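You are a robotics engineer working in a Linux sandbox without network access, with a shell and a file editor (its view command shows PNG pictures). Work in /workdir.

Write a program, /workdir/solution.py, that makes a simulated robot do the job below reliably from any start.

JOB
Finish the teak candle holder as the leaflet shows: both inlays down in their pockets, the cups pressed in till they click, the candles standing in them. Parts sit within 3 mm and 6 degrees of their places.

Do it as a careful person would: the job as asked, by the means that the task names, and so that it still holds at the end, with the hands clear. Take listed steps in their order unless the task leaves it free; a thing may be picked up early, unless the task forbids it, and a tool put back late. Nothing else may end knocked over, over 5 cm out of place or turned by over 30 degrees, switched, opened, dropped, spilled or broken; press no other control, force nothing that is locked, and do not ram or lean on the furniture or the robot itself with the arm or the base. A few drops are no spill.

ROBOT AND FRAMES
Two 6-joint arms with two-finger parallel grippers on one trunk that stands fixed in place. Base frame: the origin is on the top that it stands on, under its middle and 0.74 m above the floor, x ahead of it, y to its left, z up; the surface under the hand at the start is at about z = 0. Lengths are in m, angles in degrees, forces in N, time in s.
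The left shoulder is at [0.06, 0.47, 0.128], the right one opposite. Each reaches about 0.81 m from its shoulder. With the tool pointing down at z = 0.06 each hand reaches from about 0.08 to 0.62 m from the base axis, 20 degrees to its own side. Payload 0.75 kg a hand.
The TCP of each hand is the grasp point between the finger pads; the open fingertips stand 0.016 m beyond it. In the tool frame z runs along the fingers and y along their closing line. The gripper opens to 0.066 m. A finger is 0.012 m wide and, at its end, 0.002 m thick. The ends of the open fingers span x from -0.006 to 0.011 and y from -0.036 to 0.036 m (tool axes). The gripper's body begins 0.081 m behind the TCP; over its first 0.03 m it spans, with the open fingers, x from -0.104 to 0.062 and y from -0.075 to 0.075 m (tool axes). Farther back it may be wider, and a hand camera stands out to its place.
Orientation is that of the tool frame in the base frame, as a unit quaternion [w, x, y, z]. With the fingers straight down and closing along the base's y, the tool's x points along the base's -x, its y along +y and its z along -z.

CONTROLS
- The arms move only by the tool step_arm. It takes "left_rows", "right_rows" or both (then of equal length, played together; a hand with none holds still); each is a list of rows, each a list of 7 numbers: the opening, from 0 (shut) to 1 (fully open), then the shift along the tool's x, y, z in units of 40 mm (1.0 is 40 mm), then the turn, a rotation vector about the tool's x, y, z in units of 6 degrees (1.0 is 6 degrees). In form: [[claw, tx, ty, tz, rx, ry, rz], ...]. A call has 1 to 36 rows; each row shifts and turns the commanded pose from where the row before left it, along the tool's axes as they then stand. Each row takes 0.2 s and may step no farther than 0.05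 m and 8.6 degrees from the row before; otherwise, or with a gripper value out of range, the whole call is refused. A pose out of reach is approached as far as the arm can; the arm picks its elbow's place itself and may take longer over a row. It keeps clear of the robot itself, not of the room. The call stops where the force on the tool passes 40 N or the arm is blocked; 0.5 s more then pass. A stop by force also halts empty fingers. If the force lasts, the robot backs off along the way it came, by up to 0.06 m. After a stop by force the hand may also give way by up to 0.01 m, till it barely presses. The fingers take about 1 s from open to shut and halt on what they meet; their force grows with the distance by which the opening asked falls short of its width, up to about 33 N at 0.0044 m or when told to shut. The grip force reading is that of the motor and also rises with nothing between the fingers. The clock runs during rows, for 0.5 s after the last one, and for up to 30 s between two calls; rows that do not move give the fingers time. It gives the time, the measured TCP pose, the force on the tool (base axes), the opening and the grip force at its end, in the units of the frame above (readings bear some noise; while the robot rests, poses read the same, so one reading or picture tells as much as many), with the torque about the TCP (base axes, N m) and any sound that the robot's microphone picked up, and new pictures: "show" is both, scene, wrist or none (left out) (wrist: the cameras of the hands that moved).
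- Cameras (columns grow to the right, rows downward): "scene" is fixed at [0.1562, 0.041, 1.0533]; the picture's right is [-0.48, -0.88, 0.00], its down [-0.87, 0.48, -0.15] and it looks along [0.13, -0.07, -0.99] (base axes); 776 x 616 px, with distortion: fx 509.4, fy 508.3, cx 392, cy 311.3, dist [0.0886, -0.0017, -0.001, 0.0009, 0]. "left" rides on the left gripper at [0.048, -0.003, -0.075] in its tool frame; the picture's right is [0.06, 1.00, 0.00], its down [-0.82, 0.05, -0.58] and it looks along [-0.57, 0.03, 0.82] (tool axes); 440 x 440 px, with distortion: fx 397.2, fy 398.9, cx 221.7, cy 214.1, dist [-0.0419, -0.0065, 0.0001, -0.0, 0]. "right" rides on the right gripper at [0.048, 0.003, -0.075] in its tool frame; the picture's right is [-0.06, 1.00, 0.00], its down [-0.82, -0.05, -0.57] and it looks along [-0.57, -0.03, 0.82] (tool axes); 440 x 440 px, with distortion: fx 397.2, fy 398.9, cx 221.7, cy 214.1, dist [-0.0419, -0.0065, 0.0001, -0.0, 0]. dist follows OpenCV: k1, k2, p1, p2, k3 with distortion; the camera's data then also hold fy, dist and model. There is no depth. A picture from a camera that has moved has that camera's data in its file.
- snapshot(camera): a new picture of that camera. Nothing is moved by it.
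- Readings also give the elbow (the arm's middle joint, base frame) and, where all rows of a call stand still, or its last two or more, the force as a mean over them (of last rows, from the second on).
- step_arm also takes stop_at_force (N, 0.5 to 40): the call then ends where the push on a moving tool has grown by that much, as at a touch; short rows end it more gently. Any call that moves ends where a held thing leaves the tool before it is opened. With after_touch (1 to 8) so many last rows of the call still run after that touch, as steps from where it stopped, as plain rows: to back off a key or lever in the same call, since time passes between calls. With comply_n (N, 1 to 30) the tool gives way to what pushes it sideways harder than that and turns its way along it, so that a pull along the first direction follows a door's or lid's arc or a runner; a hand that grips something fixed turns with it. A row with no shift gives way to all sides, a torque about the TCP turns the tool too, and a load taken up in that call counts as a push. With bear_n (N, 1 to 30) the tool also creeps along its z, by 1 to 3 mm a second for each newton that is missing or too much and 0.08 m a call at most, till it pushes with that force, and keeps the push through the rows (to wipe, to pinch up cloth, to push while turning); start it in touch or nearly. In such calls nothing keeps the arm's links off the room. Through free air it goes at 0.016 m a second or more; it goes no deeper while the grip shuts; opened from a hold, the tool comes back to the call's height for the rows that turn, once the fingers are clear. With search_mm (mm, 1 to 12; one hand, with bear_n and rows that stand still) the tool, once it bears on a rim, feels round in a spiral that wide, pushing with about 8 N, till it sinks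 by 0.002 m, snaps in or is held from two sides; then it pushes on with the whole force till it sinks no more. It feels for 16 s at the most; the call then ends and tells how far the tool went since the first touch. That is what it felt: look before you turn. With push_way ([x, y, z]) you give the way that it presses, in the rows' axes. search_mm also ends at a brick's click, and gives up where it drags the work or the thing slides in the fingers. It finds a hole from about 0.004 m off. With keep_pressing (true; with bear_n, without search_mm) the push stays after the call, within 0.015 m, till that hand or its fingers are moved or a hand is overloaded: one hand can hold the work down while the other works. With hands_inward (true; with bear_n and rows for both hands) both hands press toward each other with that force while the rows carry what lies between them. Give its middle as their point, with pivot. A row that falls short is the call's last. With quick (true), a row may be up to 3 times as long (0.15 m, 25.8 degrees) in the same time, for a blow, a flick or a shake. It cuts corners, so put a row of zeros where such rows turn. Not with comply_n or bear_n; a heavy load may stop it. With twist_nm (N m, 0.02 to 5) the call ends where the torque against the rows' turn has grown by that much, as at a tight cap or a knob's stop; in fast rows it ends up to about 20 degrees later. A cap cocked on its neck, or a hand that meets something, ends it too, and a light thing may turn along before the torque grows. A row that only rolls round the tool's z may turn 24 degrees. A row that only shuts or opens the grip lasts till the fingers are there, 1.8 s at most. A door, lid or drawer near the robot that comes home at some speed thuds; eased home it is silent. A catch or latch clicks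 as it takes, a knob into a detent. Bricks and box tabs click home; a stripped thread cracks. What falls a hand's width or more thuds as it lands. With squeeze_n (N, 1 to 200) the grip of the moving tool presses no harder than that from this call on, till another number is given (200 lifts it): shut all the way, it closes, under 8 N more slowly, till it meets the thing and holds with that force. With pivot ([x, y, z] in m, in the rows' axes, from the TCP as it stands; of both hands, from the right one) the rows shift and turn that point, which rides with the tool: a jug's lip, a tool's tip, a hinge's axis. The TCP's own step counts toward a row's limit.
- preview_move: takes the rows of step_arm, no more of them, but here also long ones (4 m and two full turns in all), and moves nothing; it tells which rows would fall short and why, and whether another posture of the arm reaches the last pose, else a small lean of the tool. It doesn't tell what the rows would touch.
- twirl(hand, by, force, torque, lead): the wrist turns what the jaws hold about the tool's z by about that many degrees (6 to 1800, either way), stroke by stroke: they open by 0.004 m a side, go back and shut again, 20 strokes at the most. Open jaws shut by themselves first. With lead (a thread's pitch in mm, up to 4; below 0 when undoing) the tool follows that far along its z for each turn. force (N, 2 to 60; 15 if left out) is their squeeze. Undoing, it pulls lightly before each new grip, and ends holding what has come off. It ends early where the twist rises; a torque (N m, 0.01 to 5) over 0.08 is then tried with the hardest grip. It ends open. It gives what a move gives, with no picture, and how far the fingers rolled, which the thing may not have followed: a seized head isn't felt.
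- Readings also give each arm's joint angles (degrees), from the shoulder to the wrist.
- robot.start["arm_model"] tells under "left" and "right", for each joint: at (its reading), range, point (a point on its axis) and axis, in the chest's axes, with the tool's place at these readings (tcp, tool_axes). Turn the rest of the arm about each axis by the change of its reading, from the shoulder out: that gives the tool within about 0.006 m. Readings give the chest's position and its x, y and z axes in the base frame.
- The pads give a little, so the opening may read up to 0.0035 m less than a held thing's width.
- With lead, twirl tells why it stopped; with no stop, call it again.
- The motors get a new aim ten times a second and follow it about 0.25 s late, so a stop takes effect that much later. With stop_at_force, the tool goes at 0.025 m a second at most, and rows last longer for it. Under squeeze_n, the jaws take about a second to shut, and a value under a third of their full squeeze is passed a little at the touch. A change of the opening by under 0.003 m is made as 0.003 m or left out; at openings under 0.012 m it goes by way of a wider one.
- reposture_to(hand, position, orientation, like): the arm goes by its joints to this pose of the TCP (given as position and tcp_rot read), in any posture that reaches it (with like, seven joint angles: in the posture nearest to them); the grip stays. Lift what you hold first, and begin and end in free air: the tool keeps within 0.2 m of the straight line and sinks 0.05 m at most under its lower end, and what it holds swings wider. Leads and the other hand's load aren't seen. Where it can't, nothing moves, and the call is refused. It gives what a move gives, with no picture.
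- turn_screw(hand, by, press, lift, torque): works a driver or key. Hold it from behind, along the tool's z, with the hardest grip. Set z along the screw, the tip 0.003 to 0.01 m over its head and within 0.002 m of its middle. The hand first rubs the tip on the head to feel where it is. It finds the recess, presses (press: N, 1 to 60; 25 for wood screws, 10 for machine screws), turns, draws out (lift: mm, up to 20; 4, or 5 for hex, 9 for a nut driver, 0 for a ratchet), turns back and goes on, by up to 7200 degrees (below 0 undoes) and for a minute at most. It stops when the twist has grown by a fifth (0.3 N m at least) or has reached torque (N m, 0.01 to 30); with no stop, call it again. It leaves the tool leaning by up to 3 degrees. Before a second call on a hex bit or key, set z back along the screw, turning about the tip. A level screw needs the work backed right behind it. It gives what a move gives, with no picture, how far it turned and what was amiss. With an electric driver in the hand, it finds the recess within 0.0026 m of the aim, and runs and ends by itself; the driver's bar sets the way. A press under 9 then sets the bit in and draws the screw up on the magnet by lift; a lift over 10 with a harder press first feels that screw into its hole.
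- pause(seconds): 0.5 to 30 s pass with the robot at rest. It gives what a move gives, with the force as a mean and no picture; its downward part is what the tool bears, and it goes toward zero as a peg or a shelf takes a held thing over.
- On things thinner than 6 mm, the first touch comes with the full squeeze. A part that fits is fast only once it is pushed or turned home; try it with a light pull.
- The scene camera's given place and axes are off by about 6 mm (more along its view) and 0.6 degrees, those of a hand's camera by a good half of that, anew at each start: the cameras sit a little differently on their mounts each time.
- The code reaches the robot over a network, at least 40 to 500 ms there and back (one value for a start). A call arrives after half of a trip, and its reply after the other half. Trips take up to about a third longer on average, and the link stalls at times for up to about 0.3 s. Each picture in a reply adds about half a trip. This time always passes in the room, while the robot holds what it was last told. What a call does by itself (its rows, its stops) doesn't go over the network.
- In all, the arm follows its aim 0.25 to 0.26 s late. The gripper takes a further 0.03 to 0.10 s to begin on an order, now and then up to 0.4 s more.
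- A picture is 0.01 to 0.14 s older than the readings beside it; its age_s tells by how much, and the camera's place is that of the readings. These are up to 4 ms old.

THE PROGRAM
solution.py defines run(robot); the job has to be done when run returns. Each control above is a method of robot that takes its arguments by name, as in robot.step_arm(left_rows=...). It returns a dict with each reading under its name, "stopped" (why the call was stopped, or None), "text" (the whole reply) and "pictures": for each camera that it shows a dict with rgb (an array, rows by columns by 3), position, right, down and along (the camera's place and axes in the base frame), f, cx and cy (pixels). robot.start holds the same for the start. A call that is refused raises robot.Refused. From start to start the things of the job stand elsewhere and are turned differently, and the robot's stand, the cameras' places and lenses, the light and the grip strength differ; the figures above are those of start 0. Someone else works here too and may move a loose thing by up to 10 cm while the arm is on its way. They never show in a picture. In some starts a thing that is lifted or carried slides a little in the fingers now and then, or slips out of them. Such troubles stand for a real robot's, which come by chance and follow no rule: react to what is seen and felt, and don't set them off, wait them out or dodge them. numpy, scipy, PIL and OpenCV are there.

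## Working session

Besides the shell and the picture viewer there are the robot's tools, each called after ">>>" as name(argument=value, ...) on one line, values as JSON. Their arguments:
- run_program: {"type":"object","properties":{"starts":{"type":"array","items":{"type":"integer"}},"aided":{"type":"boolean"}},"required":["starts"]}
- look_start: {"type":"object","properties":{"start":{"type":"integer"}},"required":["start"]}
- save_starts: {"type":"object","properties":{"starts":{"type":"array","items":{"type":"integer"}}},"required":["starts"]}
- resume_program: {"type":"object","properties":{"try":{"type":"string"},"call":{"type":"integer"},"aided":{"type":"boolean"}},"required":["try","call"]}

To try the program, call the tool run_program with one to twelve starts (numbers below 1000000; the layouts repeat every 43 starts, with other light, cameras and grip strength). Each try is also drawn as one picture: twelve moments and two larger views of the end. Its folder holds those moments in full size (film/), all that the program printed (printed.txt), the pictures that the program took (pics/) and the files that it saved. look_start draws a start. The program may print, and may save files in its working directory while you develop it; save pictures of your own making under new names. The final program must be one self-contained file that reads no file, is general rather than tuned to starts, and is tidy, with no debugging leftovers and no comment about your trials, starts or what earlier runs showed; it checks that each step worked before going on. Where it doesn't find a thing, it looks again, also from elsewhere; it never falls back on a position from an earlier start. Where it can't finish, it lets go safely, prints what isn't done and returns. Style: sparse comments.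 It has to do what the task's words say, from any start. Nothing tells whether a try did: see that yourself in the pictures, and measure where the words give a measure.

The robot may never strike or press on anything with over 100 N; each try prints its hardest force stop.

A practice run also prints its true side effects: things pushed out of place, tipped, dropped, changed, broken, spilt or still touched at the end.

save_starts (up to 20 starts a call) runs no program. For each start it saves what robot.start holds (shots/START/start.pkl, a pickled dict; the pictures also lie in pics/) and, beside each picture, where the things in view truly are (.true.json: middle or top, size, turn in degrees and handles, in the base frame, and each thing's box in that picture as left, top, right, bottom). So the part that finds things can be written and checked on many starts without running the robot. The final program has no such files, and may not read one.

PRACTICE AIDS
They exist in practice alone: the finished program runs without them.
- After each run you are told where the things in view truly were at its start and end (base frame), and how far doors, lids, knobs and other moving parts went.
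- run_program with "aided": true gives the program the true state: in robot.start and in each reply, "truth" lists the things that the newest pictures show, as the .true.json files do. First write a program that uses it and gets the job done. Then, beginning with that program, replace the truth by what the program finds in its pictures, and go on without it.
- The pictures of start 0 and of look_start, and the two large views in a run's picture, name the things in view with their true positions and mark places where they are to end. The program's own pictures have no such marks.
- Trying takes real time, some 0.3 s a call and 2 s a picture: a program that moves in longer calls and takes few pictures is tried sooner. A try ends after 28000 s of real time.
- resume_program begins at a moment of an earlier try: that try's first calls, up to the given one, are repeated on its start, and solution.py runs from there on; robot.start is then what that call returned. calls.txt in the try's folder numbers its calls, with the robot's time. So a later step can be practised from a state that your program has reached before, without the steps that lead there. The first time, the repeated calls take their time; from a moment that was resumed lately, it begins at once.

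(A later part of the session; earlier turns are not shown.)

View /workdir/pics/leaf.png

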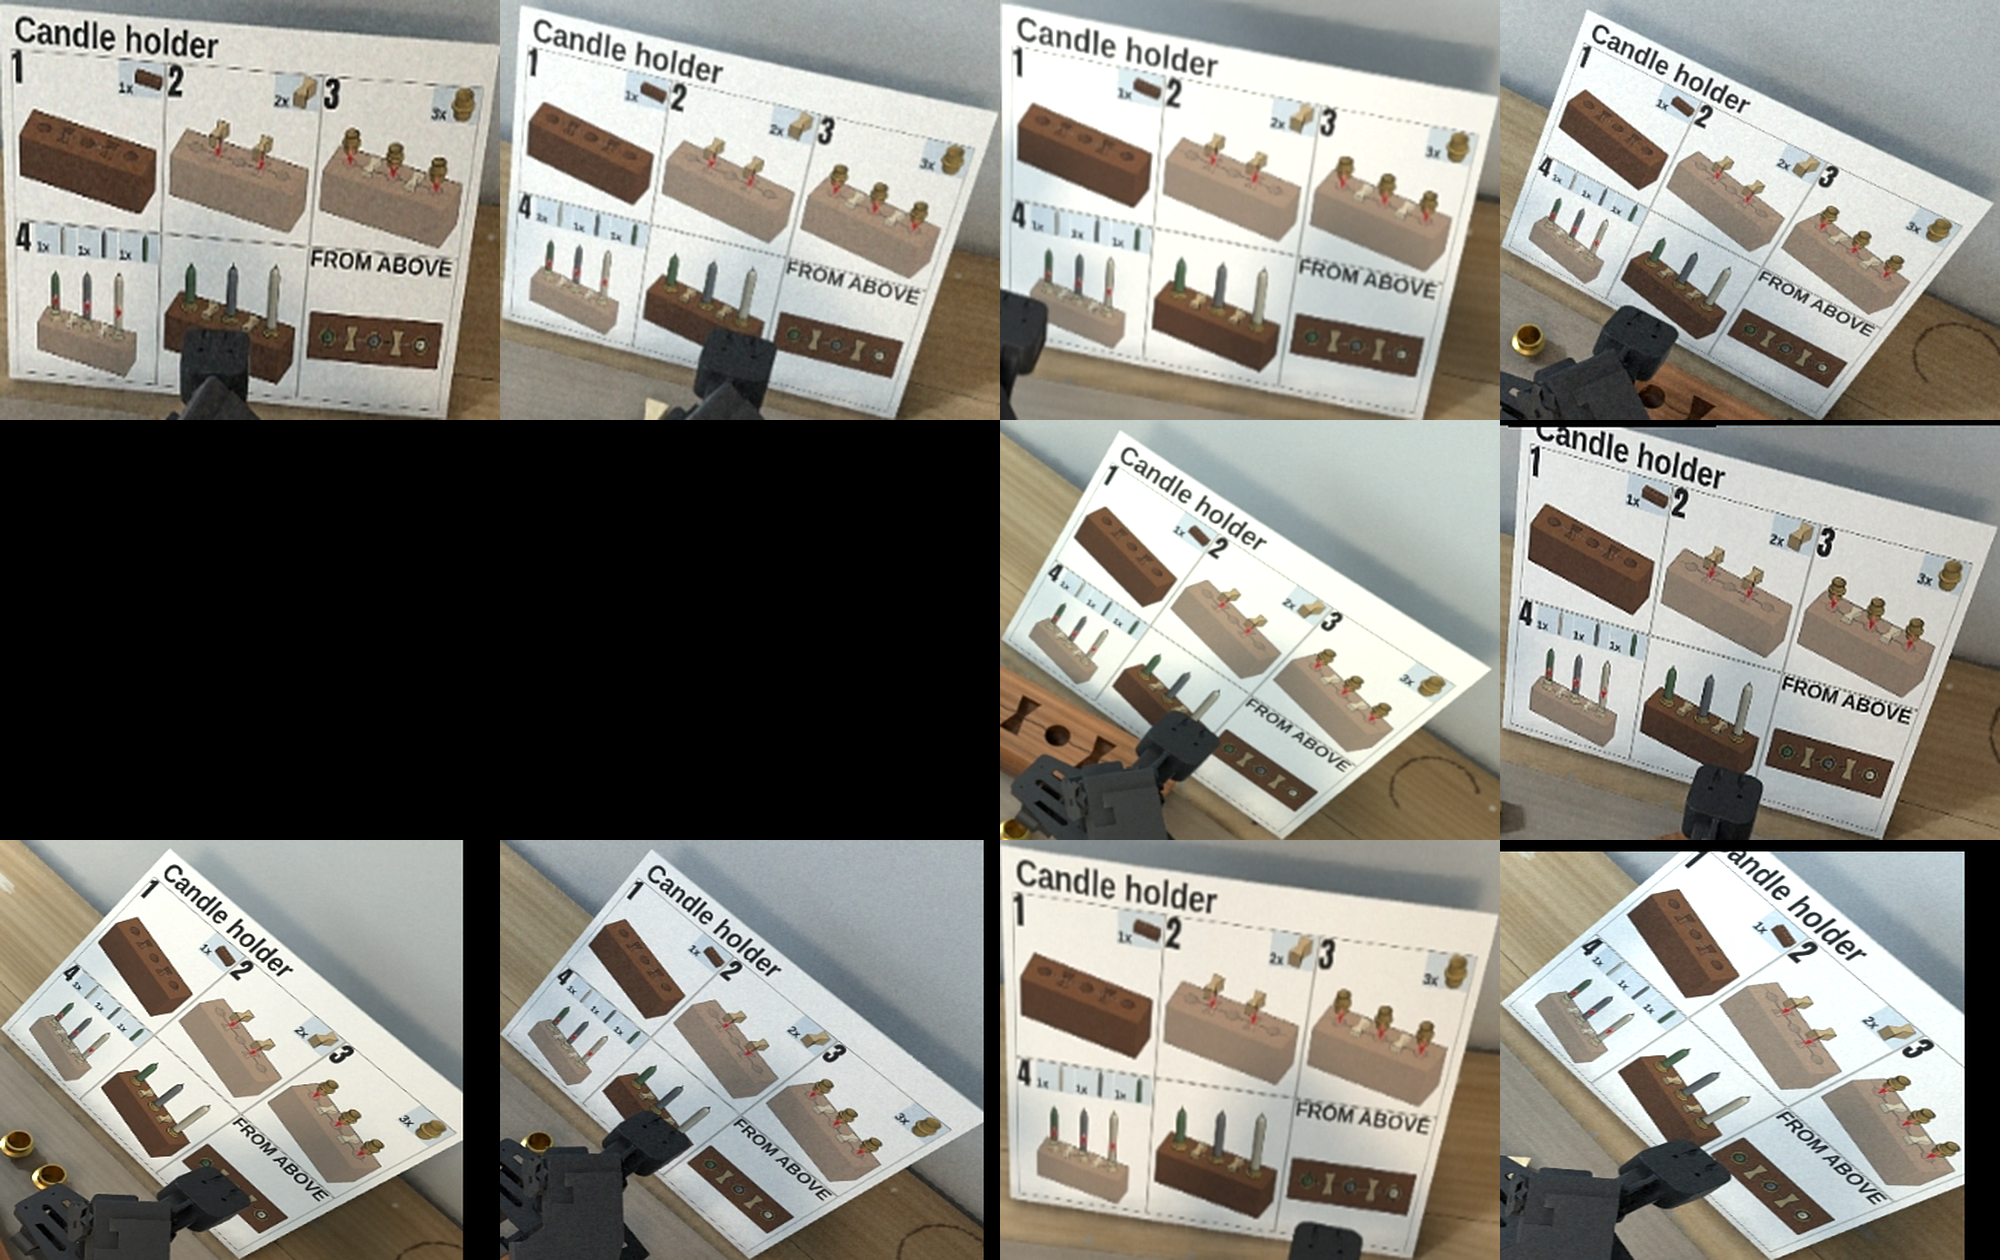

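>>> run_program(starts=[129,141,146,147,148,150,152,153,154,155,156,157], aided=true)

```text
start 129: the program ran to its end; ended at 523 s after 185 calls; force stops 0; side effects: none; picture: runs/024_start129/film.png
truly, at the start (base frame, m): teak slab middle [0.333, -0.075, 0.054], turned -88.0 degrees; butterfly inlay middle [0.391, 0.223, 0.021], turned -140.0 degrees; butterfly inlay middle [0.234, 0.199, 0.021], turned 41.0 degrees; short candle middle [0.362, -0.344, 0.064], turned -88.0 degrees; middling candle middle [0.364, -0.409, 0.079], turned -88.0 degrees; tall candle middle [0.36, -0.279, 0.094], turned -88.0 degrees; brass candle cup middle [0.442, -0.003, 0.028], turned -58.0 degrees; brass candle cup middle [0.194, 0.03, 0.028], turned -95.0 degrees; brass candle cup middle [0.355, 0.296, 0.028], turned 46.0 degrees; candle work board middle [0.353, -0.074, 0.017], turned -88.0 degrees; candle holder leaflet middle [0.661, -0.09, 0.133], turned -92.0 degrees
truly, at the end (base frame, m): teak slab middle [0.333, -0.074, 0.054], turned -88.0 degrees; butterfly inlay middle [0.335, -0.122, 0.099], turned 92.0 degrees; butterfly inlay middle [0.332, -0.027, 0.099], turned 92.0 degrees; short candle middle [0.33, 0.021, 0.142], turned -82.0 degrees; middling candle middle [0.334, -0.074, 0.157], turned -55.0 degrees; tall candle middle [0.337, -0.17, 0.172], turned -81.0 degrees; brass candle cup middle [0.333, -0.074, 0.1], turned -99.0 degrees; brass candle cup middle [0.33, 0.021, 0.1], turned -90.0 degrees; brass candle cup middle [0.337, -0.169, 0.1], turned -39.0 degrees
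The candle holder is finished.
wall 884 cpu 114 pics 94

start 141: the program ran to its end; ended at 493 s after 179 calls; force stops 0; side effects: none; picture: runs/024_start141/film.png
truly, at the start (base frame, m): teak slab middle [0.232, -0.127, 0.054], turned -56.0 degrees; butterfly inlay middle [0.231, 0.164, 0.021], turned 91.0 degrees; butterfly inlay middle [0.194, 0.226, 0.019], turned 28.0 degrees; short candle middle [0.372, -0.285, 0.064], turned -90.0 degrees; middling candle middle [0.372, -0.35, 0.079], turned -90.0 degrees; tall candle middle [0.372, -0.22, 0.094], turned -90.0 degrees; brass candle cup middle [0.334, 0.206, 0.028], turned -179.0 degrees; brass candle cup middle [0.449, 0.206, 0.028], turned 172.0 degrees; brass candle cup middle [0.428, 0.137, 0.028], turned 27.0 degrees; candle work board middle [0.372, -0.015, 0.017], turned -90.0 degrees; candle holder leaflet middle [0.665, 0.076, 0.133], turned -89.0 degrees
truly, at the end (base frame, m): teak slab middle [0.232, -0.126, 0.054], turned -56.0 degrees; butterfly inlay middle [0.205, -0.087, 0.099], turned 124.0 degrees; butterfly inlay middle [0.259, -0.165, 0.099], turned 124.0 degrees; short candle middle [0.179, -0.047, 0.142], turned -110.0 degrees; middling candle middle [0.232, -0.126, 0.157], turned -45.0 degrees; tall candle middle [0.285, -0.205, 0.172], turned -76.0 degrees; brass candle cup middle [0.285, -0.205, 0.1], turned 156.0 degrees; brass candle cup middle [0.179, -0.047, 0.1], turned 145.0 degrees; brass candle cup middle [0.232, -0.126, 0.1], turned -29.0 degrees
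The candle holder is finished.
wall 852 cpu 116 pics 98

start 146: the program ran to its end; ended at 511 s after 170 calls; force stops 0; side effects: none; picture: runs/024_start146/film.png
truly, at the start (base frame, m): teak slab middle [0.369, -0.035, 0.054], turned -57.0 degrees; butterfly inlay middle [0.452, 0.338, 0.021], turned 155.0 degrees; butterfly inlay middle [0.299, 0.348, 0.021], turned 85.0 degrees; short candle middle [0.36, -0.267, 0.064], turned -91.0 degrees; middling candle middle [0.358, -0.332, 0.079], turned -91.0 degrees; tall candle middle [0.361, -0.202, 0.094], turned -91.0 degrees; brass candle cup middle [0.222, 0.222, 0.028], turned 33.0 degrees; brass candle cup middle [0.255, 0.157, 0.028], turned -7.0 degrees; brass candle cup middle [0.175, 0.13, 0.017], turned -79.0 degrees; candle work board middle [0.365, 0.003, 0.017], turned -91.0 degrees; candle holder leaflet middle [0.662, -0.033, 0.133], turned -92.0 degrees
truly, at the end (base frame, m): teak slab middle [0.369, -0.035, 0.054], turned -57.0 degrees; butterfly inlay middle [0.343, 0.005, 0.099], turned 123.0 degrees; butterfly inlay middle [0.395, -0.075, 0.099], turned 123.0 degrees; short candle middle [0.317, 0.044, 0.142], turned -149.0 degrees; middling candle middle [0.369, -0.035, 0.157], turned 139.0 degrees; tall candle middle [0.421, -0.115, 0.172], turned 105.0 degrees; brass candle cup middle [0.369, -0.035, 0.1], turned 33.0 degrees; brass candle cup middle [0.317, 0.045, 0.1], turned -20.0 degrees; brass candle cup middle [0.421, -0.114, 0.1], turned 144.0 degrees
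The candle holder is finished.
wall 902 cpu 123 pics 88

start 147: the program ran to its end; ended at 569 s after 201 calls; force stops 0; side effects: none; picture: runs/024_start147/film.png
truly, at the start (base frame, m): teak slab middle [0.202, 0.155, 0.054], turned -177.0 degrees; butterfly inlay middle [0.228, -0.064, 0.021], turned -76.0 degrees; butterfly inlay middle [0.258, 0.395, 0.021], turned -141.0 degrees; short candle middle [0.37, -0.227, 0.064], turned -89.0 degrees; middling candle middle [0.37, -0.292, 0.079], turned -89.0 degrees; tall candle middle [0.369, -0.162, 0.094], turned -89.0 degrees; brass candle cup middle [0.398, 0.279, 0.028], turned 147.0 degrees; brass candle cup middle [0.479, 0.28, 0.028], turned 30.0 degrees; brass candle cup middle [0.453, 0.075, 0.028], turned 9.0 degrees; candle work board middle [0.367, 0.043, 0.017], turned -89.0 degrees; candle holder leaflet middle [0.66, 0.046, 0.133], turned -91.0 degrees
truly, at the end (base frame, m): teak slab middle [0.202, 0.155, 0.054], turned -176.0 degrees; butterfly inlay middle [0.154, 0.151, 0.099], turned 4.0 degrees; butterfly inlay middle [0.249, 0.158, 0.099], turned 4.0 degrees; short candle middle [0.296, 0.162, 0.142], turned -51.0 degrees; middling candle middle [0.202, 0.155, 0.157], turned 170.0 degrees; tall candle middle [0.106, 0.148, 0.172], turned -87.0 degrees; brass candle cup middle [0.202, 0.155, 0.1], turned 107.0 degrees; brass candle cup middle [0.296, 0.161, 0.1], turned -41.0 degrees; brass candle cup middle [0.107, 0.148, 0.1], turned 48.0 degrees
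Setback: the cup does not sit right
Setback: the cup is not where it was
Setback: the cup is not where it was
Setback: the cup is not where it was
The candle holder is finished.
wall 1013 cpu 140 pics 110

start 148: the program ran to its end; ended at 630 s after 227 calls; force stops 0; side effects: none; picture: runs/024_start148/film.png
truly, at the start (base frame, m): teak slab middle [0.387, -0.147, 0.054], turned 179.0 degrees; butterfly inlay middle [0.483, 0.273, 0.021], turned 57.0 degrees; butterfly inlay middle [0.304, 0.214, 0.021], turned 79.0 degrees; short candle middle [0.36, -0.297, 0.064], turned -92.0 degrees; middling candle middle [0.358, -0.362, 0.079], turned -92.0 degrees; tall candle middle [0.362, -0.232, 0.094], turned -92.0 degrees; brass candle cup middle [0.369, 0.29, 0.028], turned 140.0 degrees; brass candle cup middle [0.457, 0.348, 0.028], turned -66.0 degrees; brass candle cup middle [0.478, 0.149, 0.028], turned -36.0 degrees; candle work board middle [0.368, -0.028, 0.017], turned -92.0 degrees; candle holder leaflet middle [0.662, -0.015, 0.133], turned -90.0 degrees
truly, at the end (base frame, m): teak slab middle [0.387, -0.146, 0.054], turned 179.0 degrees; butterfly inlay middle [0.339, -0.145, 0.099], turned 178.0 degrees; butterfly inlay middle [0.434, -0.147, 0.099], turned 179.0 degrees; short candle middle [0.292, -0.144, 0.142], turned -65.0 degrees; middling candle middle [0.387, -0.146, 0.157], turned -60.0 degrees; tall candle middle [0.481, -0.148, 0.172], turned 96.0 degrees; brass candle cup middle [0.387, -0.146, 0.1], turned 93.0 degrees; brass candle cup middle [0.482, -0.148, 0.1], turned -17.0 degrees; brass candle cup middle [0.292, -0.144, 0.1], turned -40.0 degrees
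The candle holder is finished.
wall 1058 cpu 152 pics 118

start 150: the program ran to its end; ended at 615 s after 229 calls; force stops 0; side effects: none; picture: runs/024_start150/film.png
truly, at the start (base frame, m): teak slab middle [0.331, -0.095, 0.054], turned -7.0 degrees; butterfly inlay middle [0.37, 0.041, 0.021], turned -178.0 degrees; butterfly inlay middle [0.19, 0.277, 0.019], turned -48.0 degrees; short candle middle [0.361, -0.306, 0.064], turned -91.0 degrees; middling candle middle [0.36, -0.371, 0.079], turned -91.0 degrees; tall candle middle [0.362, -0.241, 0.094], turned -91.0 degrees; brass candle cup middle [0.438, 0.06, 0.028], turned 12.0 degrees; brass candle cup middle [0.473, 0.218, 0.028], turned 55.0 degrees; brass candle cup middle [0.436, 0.159, 0.028], turned -81.0 degrees; candle work board middle [0.365, -0.036, 0.017], turned -91.0 degrees; candle holder leaflet middle [0.662, -0.015, 0.133], turned -90.0 degrees
truly, at the end (base frame, m): teak slab middle [0.331, -0.094, 0.054], turned -7.0 degrees; butterfly inlay middle [0.284, -0.088, 0.099], turned 173.0 degrees; butterfly inlay middle [0.378, -0.1, 0.099], turned -6.0 degrees; short candle middle [0.236, -0.084, 0.142], turned -56.0 degrees; middling candle middle [0.33, -0.094, 0.157], turned -63.0 degrees; tall candle middle [0.425, -0.105, 0.172], turned 124.0 degrees; brass candle cup middle [0.425, -0.105, 0.1], turned 72.0 degrees; brass candle cup middle [0.236, -0.083, 0.1], turned 12.0 degrees; brass candle cup middle [0.331, -0.094, 0.1], turned -113.0 degrees
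Setback: the inlay does not go in
The candle holder is finished.
wall 1007 cpu 132 pics 119

start 152: the program ran to its end; ended at 453 s after 166 calls; force stops 0; side effects: none; picture: runs/024_start152/film.png
truly, at the start (base frame, m): teak slab middle [0.259, 0.081, 0.054], turned -177.0 degrees; butterfly inlay middle [0.484, 0.188, 0.021], turned 47.0 degrees; butterfly inlay middle [0.271, 0.215, 0.021], turned 78.0 degrees; short candle middle [0.377, -0.315, 0.064], turned -89.0 degrees; middling candle middle [0.378, -0.38, 0.079], turned -89.0 degrees; tall candle middle [0.376, -0.25, 0.094], turned -89.0 degrees; brass candle cup middle [0.336, 0.273, 0.028], turned -178.0 degrees; brass candle cup middle [0.476, 0.127, 0.028], turned 172.0 degrees; brass candle cup middle [0.421, 0.342, 0.028], turned 177.0 degrees; candle work board middle [0.373, -0.045, 0.017], turned -89.0 degrees
truly, at the end (base frame, m): teak slab middle [0.259, 0.081, 0.054], turned -177.0 degrees; butterfly inlay middle [0.211, 0.078, 0.099], turned 3.0 degrees; butterfly inlay middle [0.307, 0.083, 0.099], turned 3.0 degrees; short candle middle [0.164, 0.076, 0.142], turned 169.0 degrees; middling candle middle [0.259, 0.081, 0.157], turned 41.0 degrees; tall candle middle [0.354, 0.085, 0.172], turned 156.0 degrees; brass candle cup middle [0.354, 0.086, 0.1], turned 128.0 degrees; brass candle cup middle [0.164, 0.076, 0.1], turned 133.0 degrees; brass candle cup middle [0.259, 0.081, 0.1], turned 144.0 degrees
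Setback: lost sight of the inlay
Setback: the inlay is not where it was
The candle holder is finished.
wall 787 cpu 109 pics 91

start 153: the program ran to its end; ended at 549 s after 173 calls; force stops 0; side effects: none; picture: runs/024_start153/film.png
truly, at the start (base frame, m): teak slab middle [0.451, -0.012, 0.054], turned -80.0 degrees; butterfly inlay middle [0.239, 0.163, 0.021], turned 45.0 degrees; butterfly inlay middle [0.265, 0.27, 0.021], turned -178.0 degrees; short candle middle [0.349, -0.337, 0.064], turned -90.0 degrees; middling candle middle [0.349, -0.402, 0.079], turned -90.0 degrees; tall candle middle [0.348, -0.272, 0.094], turned -90.0 degrees; brass candle cup middle [0.347, -0.052, 0.028], turned -66.0 degrees; brass candle cup middle [0.413, 0.303, 0.028], turned 82.0 degrees; brass candle cup middle [0.354, 0.3, 0.028], turned 94.0 degrees; candle work board middle [0.347, -0.067, 0.017], turned -90.0 degrees; candle holder leaflet middle [0.643, -0.061, 0.133], turned -88.0 degrees
truly, at the end (base frame, m): teak slab middle [0.451, -0.012, 0.054], turned -80.0 degrees; butterfly inlay middle [0.459, -0.059, 0.099], turned 100.0 degrees; butterfly inlay middle [0.442, 0.035, 0.099], turned 100.0 degrees; short candle middle [0.435, 0.081, 0.142], turned -177.0 degrees; middling candle middle [0.451, -0.012, 0.157], turned -170.0 degrees; tall candle middle [0.466, -0.106, 0.172], turned 57.0 degrees; brass candle cup middle [0.467, -0.106, 0.1], turned -24.0 degrees; brass candle cup middle [0.435, 0.082, 0.1], turned 42.0 degrees; brass candle cup middle [0.451, -0.012, 0.1], turned 74.0 degrees
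Setback: lost sight of the cup
Setback: the cup is not where it was
The candle holder is finished.
wall 881 cpu 93 pics 92

start 154: the program ran to its end; ended at 542 s after 190 calls; force stops 0; side effects: none; picture: runs/024_start154/film.png
truly, at the start (base frame, m): teak slab middle [0.373, -0.055, 0.054], turned 145.0 degrees; butterfly inlay middle [0.471, 0.197, 0.021], turned 172.0 degrees; butterfly inlay middle [0.315, 0.312, 0.021], turned 171.0 degrees; short candle middle [0.337, -0.279, 0.064], turned -93.0 degrees; middling candle middle [0.334, -0.344, 0.079], turned -93.0 degrees; tall candle middle [0.341, -0.214, 0.094], turned -93.0 degrees; brass candle cup middle [0.197, 0.172, 0.028], turned -98.0 degrees; brass candle cup middle [0.423, 0.117, 0.028], turned 102.0 degrees; brass candle cup middle [0.471, 0.268, 0.028], turned 29.0 degrees; candle work board middle [0.352, -0.009, 0.017], turned -93.0 degrees; candle holder leaflet middle [0.662, -0.015, 0.133], turned -90.0 degrees
truly, at the end (base frame, m): teak slab middle [0.373, -0.055, 0.054], turned 145.0 degrees; butterfly inlay middle [0.412, -0.082, 0.099], turned 145.0 degrees; butterfly inlay middle [0.334, -0.027, 0.099], turned 145.0 degrees; short candle middle [0.295, -0.001, 0.142], turned 36.0 degrees; middling candle middle [0.373, -0.055, 0.157], turned 91.0 degrees; tall candle middle [0.45, -0.11, 0.172], turned 70.0 degrees; brass candle cup middle [0.295, 0.0, 0.1], turned -78.0 degrees; brass candle cup middle [0.373, -0.055, 0.1], turned 49.0 degrees; brass candle cup middle [0.45, -0.11, 0.1], turned -24.0 degrees
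Setback: lost sight of the cup
Setback: the cup is not where it was
The candle holder is finished.
wall 905 cpu 124 pics 102

start 155: the program ran to its end; ended at 523 s after 185 calls; force stops 0; side effects: none; picture: runs/024_start155/film.png
truly, at the start (base frame, m): teak slab middle [0.395, -0.009, 0.054], turned 105.0 degrees; butterfly inlay middle [0.409, 0.21, 0.021], turned -109.0 degrees; butterfly inlay middle [0.236, 0.384, 0.021], turned 51.0 degrees; short candle middle [0.368, -0.249, 0.064], turned -91.0 degrees; middling candle middle [0.367, -0.314, 0.079], turned -91.0 degrees; tall candle middle [0.368, -0.184, 0.094], turned -91.0 degrees; brass candle cup middle [0.449, 0.39, 0.028], turned -28.0 degrees; brass candle cup middle [0.18, 0.257, 0.017], turned 88.0 degrees; brass candle cup middle [0.471, 0.189, 0.028], turned 15.0 degrees; candle work board middle [0.371, 0.021, 0.017], turned -91.0 degrees; candle holder leaflet middle [0.669, 0.0, 0.133], turned -90.0 degrees
truly, at the end (base frame, m): teak slab middle [0.393, -0.007, 0.054], turned 106.0 degrees; butterfly inlay middle [0.406, -0.053, 0.099], turned 106.0 degrees; butterfly inlay middle [0.38, 0.039, 0.099], turned -74.0 degrees; short candle middle [0.368, 0.084, 0.142], turned 10.0 degrees; middling candle middle [0.393, -0.007, 0.157], turned -131.0 degrees; tall candle middle [0.418, -0.099, 0.172], turned 68.0 degrees; brass candle cup middle [0.393, -0.007, 0.1], turned -41.0 degrees; brass candle cup middle [0.418, -0.099, 0.1], turned -103.0 degrees; brass candle cup middle [0.367, 0.084, 0.1], turned -16.0 degrees
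The candle holder is finished.
wall 892 cpu 115 pics 96

start 156: the program ran to its end; ended at 544 s after 190 calls; force stops 0; side effects: none; picture: runs/024_start156/film.png
truly, at the start (base frame, m): teak slab middle [0.355, -0.043, 0.054], turned 32.0 degrees; butterfly inlay middle [0.205, 0.223, 0.021], turned 98.0 degrees; butterfly inlay middle [0.199, 0.28, 0.021], turned 74.0 degrees; short candle middle [0.364, -0.241, 0.064], turned -89.0 degrees; middling candle middle [0.365, -0.306, 0.079], turned -89.0 degrees; tall candle middle [0.364, -0.176, 0.094], turned -89.0 degrees; brass candle cup middle [0.419, 0.389, 0.028], turned -29.0 degrees; brass candle cup middle [0.467, 0.23, 0.028], turned 151.0 degrees; brass candle cup middle [0.249, 0.167, 0.028], turned 59.0 degrees; candle work board middle [0.362, 0.029, 0.017], turned -89.0 degrees; candle holder leaflet middle [0.662, 0.035, 0.133], turned -90.0 degrees
truly, at the end (base frame, m): teak slab middle [0.354, -0.043, 0.054], turned 32.0 degrees; butterfly inlay middle [0.314, -0.068, 0.099], turned 32.0 degrees; butterfly inlay middle [0.394, -0.018, 0.099], turned -148.0 degrees; short candle middle [0.435, 0.007, 0.142], turned -65.0 degrees; middling candle middle [0.355, -0.042, 0.157], turned 148.0 degrees; tall candle middle [0.273, -0.093, 0.172], turned -60.0 degrees; brass candle cup middle [0.274, -0.093, 0.1], turned -74.0 degrees; brass candle cup middle [0.435, 0.008, 0.1], turned 122.0 degrees; brass candle cup middle [0.354, -0.043, 0.1], turned 52.0 degrees
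The candle holder is finished.
wall 944 cpu 122 pics 96

start 157: the program ran to its end; ended at 688 s after 209 calls; force stops 0; side effects: none; picture: runs/024_start157/film.png
truly, at the start (base frame, m): teak slab middle [0.253, -0.143, 0.054], turned 112.0 degrees; butterfly inlay middle [0.314, 0.169, 0.021], turned 171.0 degrees; butterfly inlay middle [0.185, 0.286, 0.017], turned -121.0 degrees; short candle middle [0.372, -0.285, 0.064], turned -90.0 degrees; middling candle middle [0.372, -0.35, 0.079], turned -90.0 degrees; tall candle middle [0.372, -0.22, 0.094], turned -90.0 degrees; brass candle cup middle [0.479, 0.258, 0.028], turned -143.0 degrees; brass candle cup middle [0.474, 0.093, 0.028], turned -51.0 degrees; brass candle cup middle [0.334, 0.424, 0.017], turned 146.0 degrees; candle work board middle [0.372, -0.015, 0.017], turned -90.0 degrees; candle holder leaflet middle [0.663, 0.024, 0.133], turned -91.0 degrees
truly, at the end (base frame, m): teak slab middle [0.253, -0.143, 0.054], turned 112.0 degrees; butterfly inlay middle [0.235, -0.1, 0.099], turned 113.0 degrees; butterfly inlay middle [0.271, -0.188, 0.099], turned 112.0 degrees; short candle middle [0.217, -0.056, 0.142], turned -155.0 degrees; middling candle middle [0.253, -0.143, 0.157], turned -66.0 degrees; tall candle middle [0.289, -0.232, 0.172], turned -76.0 degrees; brass candle cup middle [0.217, -0.056, 0.1], turned 173.0 degrees; brass candle cup middle [0.253, -0.143, 0.1], turned -69.0 degrees; brass candle cup middle [0.289, -0.231, 0.1], turned -108.0 degrees
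Setback: the inlay is not where it was
The candle holder is finished.
wall 1042 cpu 152 pics 115
```

```bash
cd /workdir; cat dev/sp.sh; cat dev/spy.py | head -80; grep -n "Setback\|Trouble\|raise" runs/024_start147/spy.txt | head -20; cat runs/024_start147/printed.txt | head -20
```

```text
#!/bin/bash
# sp.sh RUN FROM TO : compact spy lines
awk -v a=${2:-0} -v b=${3:-9999} '$1+0>=a && $1+0<=b' /workdir/runs/$1*/spy.txt | sed -e 's/  */ /g; s/\[ /[/g; s/ \]/]/g; s/hold //; s/slab //; s/\. / /g; s/\.\]/]/g; s/ candle//g' | cut -c1-${W:-130}


# ======== dev spy
np.set_printoptions(precision=1, suppress=True, linewidth=200)
NOTE = []
_LOG = open('spy.txt', 'a')
_U = np.array([1e3, 1e3, 1e3, 57.3, 57.3, 57.3])
def say(*a):
    r = globals().get('REC')
    print('%3d' % (len(r.log) - 1 if r else 0), *a, file=_LOG, flush=True)
def _wrap(owner, name, after=None, before=None):
    f = owner[name] if isinstance(owner, dict) else getattr(owner, name)
    def g(*a, **k):
        if before: before(*a, **k)
        try: r = f(*a, **k)
        except Trouble as e:
            if not getattr(e, 'told', 0): say('TROUBLE', name, e); e.told = 1
            raise
        if after: after(r, *a, **k)
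        return r
    owner.__setitem__(name, g) if isinstance(owner, dict) else setattr(owner, name, g)
def _keep(tag, arm, things):
    NOTE.append((len(REC.log) - 1, tag, arm.side, arm.pose, arm.mount, arm.opening, [(t.name, t.pose.copy()) for t in things]))
def _tilt(g): return -np.degrees(np.arctan2(inv(g)[0, 2], -inv(g)[2, 2]))
_wrap(globals(), 'plan_move', lambda m, *a: say('plan', m.thing.name, m.thing.centre * 1e3, 'lean %.0f' % (lean(m.thing.pose) / DEG), m.arm.side, 'tilt %.0f' % _tilt(m.tool), 'final', m.final, 'cost %.1f' % m.cost))
_wrap(Scene, 'survey', lambda r, s: say('survey', s.slab.pose[:2, 3] * 1e3, '%.1f' % (heading(s.slab.pose) / DEG), [(t.name[:3], (t.centre[:2] * 1e3).round().tolist(), round(lean(t.pose) / DEG)) for t in s.loose]))
_wrap(Scene, 'look', lambda r, s, arm, *a, **k: _keep('look', arm, s.things()))
def _keepv(tag, view, things):
    side = [k for k in REC.log[-1][2]['pictures'] if k != 'scene']
    NOTE.append((len(REC.log) - 1, tag, side[0] if side else 'left', view.pose, np.eye(4), 0, things))
_wrap(Scene, 'track', lambda r, s, view, t, *a: (_keepv('track %s' % (r is not None), view, [(t.name, t.pose if r is None else r)]), r is None and say('track failed')))
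_wrap(Job, 'inspect', lambda r, j, arm, t, *a, **k: (_keep('inspect', arm, [t]), say('inspect', t.name, t.centre * 1e3, 'lean %.0f' % (lean(t.pose) / DEG))))
_wrap(Scene, 'lose', lambda r, s, t: say('lose', t.name, t.centre * 1e3))
_wrap(Job, 'pick', lambda r, j, m: say('picked', 'open %.1f' % (m.arm.opening * 1e3), 'F', m.arm.reading('finger_force'), 'off', to_step(inv(m.tool @ TIP) @ inv(m.arm.in_hand) @ TIP) * _U))
def _loc(r, *a, **k): _loc.last = r
_wrap(globals(), 'locate', _loc)
def _hold(r, j, arm, view, slid=1):
    _hold.last = _loc.last; _keep('hold %.2f' % _loc.last.score, arm, arm.load)
    if _loc.last.score < .55: say('HOLD %.2f' % _loc.last.score, r)
_wrap(Job, 'check_hold', _hold)
def _slab(r, *a, **k): _slab.last = r
_wrap(Scene, 'sight_slab', _slab)
def _line(tag, arm, home, more=''):
    say(' ', tag, to_step(inv(home) @ arm.pose @ arm.in_hand) * _U, more, 'Fz', arm.reading('ft_force')[2])
def _meas(r, j, arm, seat, *a, **k):
    if r is None: return say('NO SLAB')
    f = _slab.last[0] if _slab.last else Fit(j.scene.slab.pose, 0, 0, 0); NOTE[-1][-1].append(('slab', f.pose)); NOTE[-1][-1].extend((t.name, f.pose @ t.seat) for t in j.scene.fitted)
    _meas.home = r; say('  see %.2f %.2f/%d' % (_hold.last.score, f.score, f.count), 'h %.1f' % (height_above(arm, r) * 1e3), 'tip', (inv(TIP) @ arm.in_hand)[:3, 3] * 1e3, '%.1f' % _tilt(inv(arm.in_hand)))
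_wrap(Job, 'sight_seat', _meas)
_wrap(Arm, 'land', lambda r, arm, goal, run_up, gain, sink=0: sink and _line('peck', arm, _meas.home))
_wrap(Job, 'lower', lambda r, j, arm, home: _line('low', arm, home))
_wrap(Arm, 'press', lambda r, arm, done: _line('press', arm, _meas.home, '%s %s' % (done(), np.array(arm.reading('ft_force')))))
_wrap(Job, 'shows_seated', lambda r, j, arm, t: say('seated', t.name, r))
_wrap(Scene, 'calibrate', lambda r, *a: r or say('SURPRISE'))
def _sent(r, arm, *a, **k):
    extra = [l for l in arm.reply['text'].splitlines() if not l.startswith(('t:', 'heard: snap', 'left joints', 'right joints', 'left_', 'right_', 'chest', 'stops so far'))]
    if extra: say('TEXT', extra)
_wrap(Arm, 'send', _sent)
for _n in ('approach', 'set_down', 'insert', 'confirm', 'advance', 'recover'): _wrap(Job, _n)
_wrap(Scene, 'find')
_wrap(Job, 'fit_in', lambda r, j, arm, seat: say('FITTED', j.scene.fitted[-1].name, 't', arm.reply['t']))
Setback: the cup does not sit right
Setback: the cup is not where it was
Setback: the cup is not where it was
Setback: the cup is not where it was
The candle holder is finished.
wall 1013 cpu 140 pics 110
```

```bash
cd /workdir && cat src/c_arm.py
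```

```text
# ---------------------------------------------------------------- arms

FULL_OPENING = 66 * MM
TIP = shift(3 * MM, 0, 15.7 * MM)
# Balls (x, y, z, radius) that cover one finger, y counted from its pad, and the rest of the hand.
FINGER_BALLS = np.array([(x, y, z, r) for xs, y, z, r in (
    ((-2, 7), 1, 15.5, 1), ((-3, 9), 3, 6, 2.5), ((-6, 11), 5.2, -6, 4), ((-9.5, 13), 8.2, -19, 6),
    ((-13, 1, 15), 11.5, -34, 8), ((-17, 0, 17), 15.5, -51, 11), ((-14, 14), 18, -68, 12)) for x in xs]) * MM
HAND_BALLS = np.array(
    [(x, y, -88, 15) for x in (-9, 9) for y in range(-66, 67, 22)]
    + [(x, y, z, r) for x, z, r in ((-102, -117, 21), (-78, -127, 17)) for y in (-14, 14)]
    + [(52, 0, -85, 13), (32, 0, -88, 8), (-13, 0, -116, 30), (-30, 0, -97, 12), (-55, 0, -127, 14),
       (0, 0, -155, 36), (0, 0, -200, 42)]) * MM
JOINT_LOW = np.array([-110, -95, 24, -120, 12, -168]) * DEG
JOINT_HIGH = np.array([110, 66, 165, 120, 121, 168]) * DEG
SAFE_HEIGHT = SLAB_Z + 35 * MM
STICTION = np.array([0.30, 0.65, 0.5, 0.2, 0.2, 0.3]) * DEG
RUN_UP = np.array([0.5, 0.5, 0.5, 1.2, 1.0, 1.2]) * DEG
STIFFNESS = np.array([45.0, 260.0, 220.0, 10.0, 37.0, 10.0])


def hand_balls(opening):
    finger = FINGER_BALLS + [0, opening / 2, 0, 0]
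    return np.vstack([finger, finger * [1, -1, 1, 1], HAND_BALLS])


class Arm:
    """Kinematics and motion of one arm. Joint angles and poses are the true ones as far as they are known."""

    def __init__(self, robot, side, latches):
        self.robot, self.side, self.sign = robot, side, 1 if side == 'left' else -1
        self.latches = latches
        model = robot.start['arm_model'][side]
        points = np.array(model['point'])
        self.shoulder = points[1] + robot.start['chest position']
        self.upper, self.fore = norm(points[3] - points[1]), norm(points[5] - points[3])
        self.hand = norm(model['tcp'] - points[5])
        self.crank = np.arcsin(60 * MM / self.upper)
        self.error = np.zeros(9)
        self.reply = robot.start
        self.command = self.read_pose()
        self.sag, self.lead = np.zeros(6), np.zeros(6)
        self.claw = 1.0
        self.mount, _ = find_mount(robot.start['pictures'][side], self.command, self.opening)
        self.template = self.blank_view(FULL_OPENING)
        self.held = self.in_hand = self.grasps = None
        self.sightings = 0.0

    def blank_view(self, opening):
        """The hand camera's view in the tool's frame."""
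        view = View(self.robot.start['pictures'][self.side], self.mount)
        view.hide_fingers(np.eye(4), opening)
        return view

    def tool(self, q):
        """Tool frames and elbow points."""
        az, lift, bend, roll, pitch, spin = np.moveaxis(q, -1, 0)
        elbow = shift(*self.shoulder) @ turn('z', az) @ turn('y', lift + self.crank) @ shift(z=self.upper)
        wrist = elbow @ turn('y', bend - self.crank) @ shift(z=self.fore)
        return wrist @ turn('z', roll) @ turn('y', pitch) @ turn('z', spin) @ shift(z=self.hand), elbow[..., :3, 3]

    def solve(self, poses):
        w = poses[..., :3, 3] - self.hand * poses[..., :3, 2] - self.shoulder
        az, out = np.arctan2(w[..., 1], w[..., 0]), np.hypot(w[..., 0], w[..., 1])
        cosine = (out ** 2 + w[..., 2] ** 2 - self.upper ** 2 - self.fore ** 2) / (2 * self.upper * self.fore)
        bend = np.arccos(np.clip(cosine, -1, 1))
        lift = np.arctan2(out, w[..., 2]) - np.arctan2(self.fore * np.sin(bend), self.upper + self.fore * np.cos(bend))
        m = turn('y', -lift - bend) @ turn('z', -az) @ poses
        return np.stack([az, lift - self.crank, bend + self.crank, np.arctan2(m[..., 1, 2], m[..., 0, 2]),
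                         np.arccos(np.clip(m[..., 2, 2], -1, 1)), np.arctan2(m[..., 2, 1], -m[..., 2, 0])], -1)

    def joints_for(self, poses):
        return self.solve(shift(*-self.error[6:]) @ poses)

    def pose_at(self, q):
        return shift(*self.error[6:]) @ self.tool(q)[0]

    def jacobian(self, q):
        poses = self.tool(q + 1e-5 * np.vstack([np.zeros(6), np.eye(6)]))[0]
        turns = Rotation.from_matrix(poses[1:, :3, :3] @ poses[0, :3, :3].T).as_rotvec()
        return np.hstack([poses[1:, :3, 3] - poses[0, :3, 3], turns]).T / 1e-5

    def reading(self, name):
        return self.reply[f'{self.side}_{name}']

    def read_pose(self):
        w, x, y, z = self.reading('tcp_rot')
        return frame(Rotation.from_quat([x, y, z, w]).as_matrix(), self.reading('position'))

    @property
    def q(self):
        return self.solve(self.read_pose()) + self.error[:6]

    @property
    def pose(self):
        return self.pose_at(self.q)

    @property
    def opening(self):
        return self.reading('opening')

    @property
    def load(self):
        """The held part as a list of things."""
        return [] if self.held is None else [Thing(self.held.name, self.held.shape, self.pose @ self.in_hand)]

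    @property
    def balls(self):
        balls = hand_balls(max(self.opening, self.claw * FULL_OPENING))
        if self.held is None:
            return balls
        load = self.held.shape.balls
        return np.vstack([balls, np.c_[carry(self.in_hand, load[:, :3]), load[:, 3] + 4 * MM]])

    def view(self):
        """The hand camera's picture of this moment."""
        if self.side not in self.reply['pictures']:
            self.send([self.command], look=True)
        view = View(self.reply['pictures'][self.side], self.pose @ self.mount)
        view.hide_fingers(self.pose, self.opening)
        return view

    def send(self, commands, look=False, **options):
        """Plays commanded poses, one a row."""
        rows = []
        for command in commands:
            step = to_step(inv(self.command) @ command)
            parts = int(max(norm(step[:3]) / 0.048, norm(step[3:]) / (8.4 * DEG))) + 1
            start = self.command
            for k in range(1, parts + 1):
                goal = start @ to_frame(step * k / parts)
                part = to_step(inv(self.command) @ goal)
                rows.append([float(v) for v in (self.claw, *part[:3] / 0.04, *part[3:] / (6 * DEG))])
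                self.command = goal
        for first in range(0, len(rows), 36):
            if look and first + 36 >= len(rows):
                options['show'] = 'wrist'
            self.reply = self.robot.step_arm(**{f'{self.side}_rows': rows[first:first + 36]}, **options)
            for sound in re.findall('snap|click|pop', str(self.reply.get('heard'))):
                self.latches.append((self.pose[:3, 3], sound != 'pop'))
            if self.reply['stopped']:
                reason = self.reply['stopped']
                self.take_over(reason)
                raise Trouble(f'the {self.side} arm was stopped: {reason}')

    def take_over(self, reason):
        """Sets the commanded pose anew after a stop."""
        self.command, self.lead = self.read_pose(), np.zeros(6)
        if 'now the measured one' in reason:
            return
        self.command = self.tool(self.solve(self.command) + self.sag)[0]
        x, y, z, w = Rotation.from_matrix(self.command[:3, :3]).as_quat().tolist()
        with suppress(self.robot.Refused):
            self.reply = self.robot.reposture_to(hand=self.side, position=self.command[:3, 3].tolist(),
                                                 orientation=[w, x, y, z], like=self.reading('joint angles'))

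    def follow(self, path, look=False, free=True, extra=()):
        """Goes through the joint angles, leading each joint by its stiction so that it does arrive."""
        start = last = self.q
        commands = []
        for q in path:
            moving = np.abs(q - last) > 0.03 * DEG
            self.lead = np.where(moving, np.sign(q - last) * STICTION, self.lead)
            last = np.where(moving, q, last)
            commands.append(q - self.error[:6] + self.sag + self.lead)
        commands += [commands[-1] + more for more in extra]
        self.send(self.tool(np.array(commands))[0], look)
        if free:
            moved = np.abs(self.q - start) > 0.25 * DEG
            self.sag = self.sag + np.where(moved, 0.7, 0.3) * np.clip(path[-1] - self.q, -1.2 * DEG, 1.2 * DEG)

    def line(self, goal, pace=0.015):
        start = self.pose
        step = to_step(inv(start) @ goal)
        count = int(max(norm(step[:3]) / pace, norm(step[3:]) / (5 * DEG))) + 1
        shares = np.r_[np.arange(1, count + 1) / (count + 0.4), 1] if count > 1 else [1.0]
        return self.joints_for(np.array([start @ to_frame(step * s) for s in shares]))

    def glide(self, goal, pace=0.015, **options):
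        self.follow(self.line(goal, pace), **options)

    def run_up(self, goal):
        """Joint motions that lead down onto the goal and are all long enough to take up the friction."""
        high, low = self.joints_for(shift(z=[0.01, 0]) @ goal)
        ways = np.array(list(itertools.product((-1, 1), repeat=6)))
        runs = ways[(ways * (low - high) > -0.1 * DEG).all(1)] * np.maximum(np.abs(low - high), RUN_UP)
        return runs[norm(runs @ self.jacobian(low)[:3].T + 0.011 * UP, axis=1).argmin()]

    def land(self, goal, run_up, gain, sink=0.0):
        """Rises and comes down on the goal by the same run-up each time, learning what that misses by.

        With sink, the held part goes on down by that much, and its foot counts where it came to rest.
        """
        q, low = self.joints_for(shift(z=[0, -sink]) @ goal)
        path = [*self.line(shift(z=0.01) @ goal), *(q - run_up * s for s in (1, 1, 0.7, 0.45, 0.25, 0.1, 0, 0))]
        if sink:
            onward = np.where((low - q) * run_up > 0, low - q, 0)
            path += [q + onward * s for s in (0.25, 0.5, 0.75, 1, 1)]
        self.follow(path, look=not sink, free=False)
        if sink:
            part, wanted = self.pose @ self.in_hand, goal @ self.in_hand
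            twist = to_step(wanted @ inv(part))[5]
            goal = shift(*(wanted - part)[:2, 3]) @ about(part[:3, 3], turn('z', twist)) @ self.pose
        self.learn(goal, gain)

    def learn(self, goal, gain):
        self.sag = self.sag + gain * np.clip(self.joints_for(goal) - self.q, -1.5 * DEG, 1.5 * DEG)

    def press(self, done):
        """Presses the fingertips down harder and harder, easing off sideways forces, and then lets up."""
        pose, offset = self.pose, self.solve(self.command) - self.q
        slopes, lever = self.jacobian(self.q), pose[:3, :3] @ TIP[:3, 3]

        def push(force):
            sunk = self.joints_for(shift(z=self.pose[2, 3] - pose[2, 3]) @ pose)
            bend = np.r_[force, np.cross(lever, force)] @ slopes / STIFFNESS
            self.send([self.tool(sunk + offset + bend)[0]] * 2)
            return np.array(self.reading('ft_force'))

        force = -9 * UP
        for _ in range(10):
            felt = push(force)
            if done() or felt[2] > 33:
                break
            force = force + 0.35 * felt * [1, 1, 0] - np.clip(35 - norm(felt), 0, 4.5) * UP
        push(0 * UP)

    def travel(self, corners, things, look=False):
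        """Follows straight joint moves between the corners, easing in and out and slowing near things."""
        fine = np.vstack([np.linspace(a, b, 60) for a, b in zip(corners, corners[1:])])
        poses = self.tool(fine)[0]
        turns = Rotation.from_matrix(np.swapaxes(poses[:-1, :3, :3], 1, 2) @ poses[1:, :3, :3]).magnitude()
        effort = np.max([norm(np.diff(poses[:, :3, 3], axis=0), axis=1) / 0.036, turns / (7.8 * DEG),
                         np.abs(np.diff(fine, axis=0)).max(1) / (11 * DEG)], axis=0)
        effort /= np.clip(clearance(self, fine[1:], things, self.balls, True) / 0.035, 0.3, 1)
        clock = np.r_[0, np.cumsum(effort + 1e-9)]
        count = int(clock[-1]) + 3
        speeds = np.minimum(1, np.minimum(np.arange(1, count + 1) / 2, np.arange(count, 0, -1) ** 1.5 / 5))
        times = np.cumsum(speeds) / speeds.sum() * clock[-1]
        self.follow(np.stack([np.interp(times, clock, joint) for joint in fine.T], 1), look)

    def grip(self, opening, look=False):
        self.claw = float(np.clip(opening / FULL_OPENING, 0, 1))
        self.send([self.command], look)


def room_distance(points):
    """Distance to the top, the space of the leaflet behind the board, the side wall and the camera mast."""
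    x, y, z = np.moveaxis(points, -1, 0)
    leaflet = np.maximum(0.86 * (0.545 - x) + 0.51 * z, np.minimum(z - 0.275, 0.74 - x))
    return np.min([z, leaflet, y + 0.57, np.hypot(x, y) - 0.05], axis=0)


def clearance(arm, q, things, balls, body=False):
    """Least distance from the balls on the tool (and from the arm, with body) to everything else."""
    poses, elbows = arm.tool(q)
    poses = shift(*arm.error[6:]) @ poses
    points, radii = carry(poses, balls[:, :3]), balls[:, 3]
    least = np.full(len(q), 1.0)
    if body:
        own = np.minimum(segment_distance(points, arm.shoulder, elbows[:, None]) - 0.045,
                         segment_distance(points, arm.shoulder, arm.shoulder * [1, 1, 0]) - 0.075)
        foot = np.maximum(norm(points[..., :2] - arm.shoulder[:2], axis=-1) - 0.115, points[..., 2] - 0.03)
        parked = 0.38 + arm.sign * points[..., 1]
        least = (np.min([own, foot, parked], axis=0) - radii).min(1)
        wrists = poses[:, :3, 3] - arm.hand * poses[:, :3, 2]
        forearm = wrists[:, None] + (elbows - wrists)[:, None] * np.linspace(0.15, 1, 6)[:, None]
        crank = carry(turn('z', q[:, 0]) @ turn('y', q[:, 1]), arm.upper * UP[None]) + arm.shoulder
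        points, radii = np.concatenate([points, forearm, crank], 1), np.r_[radii, np.full(6, 0.04), 0.05]
    least = np.minimum(least, (room_distance(points) - radii).min(1))
    for thing in things:
        near = norm(points - thing.centre, axis=-1) < thing.shape.span + radii + 0.04
        if near.any():
            gaps = np.ones(near.shape)
            gaps[near] = thing.distance(points[near])
            least = np.minimum(least, (gaps - radii).min(1))
    return least


def in_range(q):
    return ((q > JOINT_LOW) & (q < JOINT_HIGH)).all(-1)


def find_route(arm, goal, things, rng):
    """Corners of a clear joint path to the goal: straight if possible, else by way of random postures."""
    start, balls = arm.q, arm.balls
    weights = np.array([0.5, 0.5, 0.35, 0.15, 0.2, 0.1])
    ends = np.array([start, goal])
    poses = arm.pose_at(ends)
    tight = clearance(arm, ends, things, balls, True) - 2 * MM

    def length(a, b):
        return norm((a - b) * weights, axis=-1)

    def clear(a, b, margin):
        q = np.linspace(a, b, int(length(a, b) / 0.008) + 2)
        needed = np.minimum(margin, (tight + 6 * margin * length(q[:, None], ends)).min(1))
        return all((clearance(arm, q[k::3], things, balls, True) >= needed[k::3]).all()
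                   for k in range(min(3, len(q))))

    rises = np.maximum(0, SAFE_HEIGHT - (carry(poses, balls[:, :3])[..., 2] - balls[:, 3]).min(1))
    over = [start, *arm.joints_for(shift(z=rises) @ poses), goal]
    if norm((poses[0] - poses[1])[:2, 3]) > 0.1 and in_range(np.array(over[1:3])).all():
        if all(clear(a, b, 0.03) for a, b in zip(over, over[1:])):
            return over
    for margin, spread in ((0.03, 0.15), (0.03, 0.35), (0.018, 0.25), (0.018, 0.5), (0.009, 0.3), (0.009, 0.6)):
        if clear(start, goal, margin):
            return [start, goal]
        trees = []
        for end, pose in zip(ends, poses):
            backs, ups = grid([0, 0.03, 0.06], [0, 0.03, 0.06, 0.1, 0.15, 0.2])
            near = arm.joints_for(shift(z=ups) @ pose @ shift(z=-backs))
            near = np.vstack([near, near[rng.integers(len(near), size=30)] + rng.normal(0, spread, (30, 6))])
            near = np.clip(near, np.minimum(JOINT_LOW, end), np.maximum(JOINT_HIGH, end))
            trees.append([q for q in near if clear(end, q, margin)])
        pairs = sorted(itertools.product(*trees),
                       key=lambda p: length(start, p[0]) + length(p[0], p[1]) + length(p[1], goal))
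        for a, b in pairs[:300]:
            if clear(a, b, margin):
                return [start, a, b, goal]
    raise Trouble(f'no clear way for the {arm.side} arm')
```

```bash
cd /workdir && grep -n "TROUBLE" runs/024_start147/spy.txt runs/024_start150/spy.txt; a=$(grep -m1 TROUBLE runs/024_start147/spy.txt | awk '{print $1}'); W=150 dev/sp.sh 024_start147 $((a-22)) $((a+30))
```

```text
runs/024_start147/spy.txt:53: 95 TROUBLE confirm the cup does not sit right
runs/024_start147/spy.txt:56: 96 TROUBLE inspect the cup is not where it was
runs/024_start147/spy.txt:59: 98 TROUBLE inspect the cup is not where it was
runs/024_start147/spy.txt:62:101 TROUBLE inspect the cup is not where it was
runs/024_start150/spy.txt:45: 57 TROUBLE insert the inlay does not go in
 73 inspect cup [449.6 74.7 27.5] lean 0
 73 plan cup [449.6 74.7 27.5] lean 0 left tilt 5 final 1 cost 0.1
 74 inspect cup [450 74.7 28.3] lean 0
 80 picked open 26.7 F 32.8 off [2.1 0 3.1 0.1 0.9 -0.2]
 81 see 0.78 0.77/151 h 37.8 tip [0.3 -0 21] 4.3
 82 see 0.82 0.76/110 h 25.2 tip [0.3 -0 21] 4.3
 83 peck [0 0.3 15.5 -0 0.2 0.2] Fz 5.0
 85 low [0 -0.1 1 0 0.1 0] Fz 5.0
 92 press [4.2 -4.6 -5.3 -0.4 -0.4 -0.5] False [-3.9 -1 6.7] Fz 6.7
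 95 seated cup True
 95 TROUBLE confirm the cup does not sit right
 95 plan cup [93.6 150.4 99.5] lean 0 left tilt 5 final 1 cost 0.1
 96 lose cup [93.8 150.4 99.5]
 96 TROUBLE inspect the cup is not where it was
 97 plan cup [96.1 166.9 111.7] lean 1 left tilt 5 final 1 cost 0.1
 98 lose cup [92.6 154.3 109.1]
 98 TROUBLE inspect the cup is not where it was
100 plan cup [101.4 138.6 115.9] lean 1 left tilt 5 final 1 cost 0.0
101 lose cup [91.9 156.3 109.9]
101 TROUBLE inspect the cup is not where it was
102 plan cup [94.1 156.2 111.4] lean 2 left tilt 5 final 1 cost 0.1
103 inspect cup [91.2 154 109] lean 1
103 plan cup [91.2 154 109] lean 1 left tilt 5 final 1 cost 0.1
104 inspect cup [93.3 149.1 95.2] lean 2
104 plan cup [93.3 149.1 95.2] lean 2 left tilt 5 final 1 cost 0.3
105 inspect cup [93 150 95.8] lean 3
110 picked open 26.4 F 33.1 off [-1 0.1 0.9 -0.1 0.1 0.1]
111 see 0.80 0.79/137 h 36.6 tip [3.5 -0 23.2] 4.8
112 see 0.82 0.76/118 h 26.2 tip [3.6 -0.1 23.2] 4.9
113 peck [-0.5 0.4 14.3 0.1 0.4 0.1] Fz 2.0
115 low [0.2 -1.1 0.5 -0.4 -0.3 0] Fz 3.7
119 press [2.7 -5.7 -7.3 -1 -0.2 -0.5] True [-3.5 -1 9.5] Fz 9.5
122 seated cup True
122 FITTED cup t 357.1
122 plan cup [476.3 280 26.8] lean 0 left tilt 5 final 0 cost 0.2
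123 inspect cup [473.5 275.5 28.2] lean 1
123 plan cup [473.5 275.5 28.2] lean 1 left tilt 5 final 0 cost 0.2
124 inspect cup [473.3 275.4 28.6] lean 1
```

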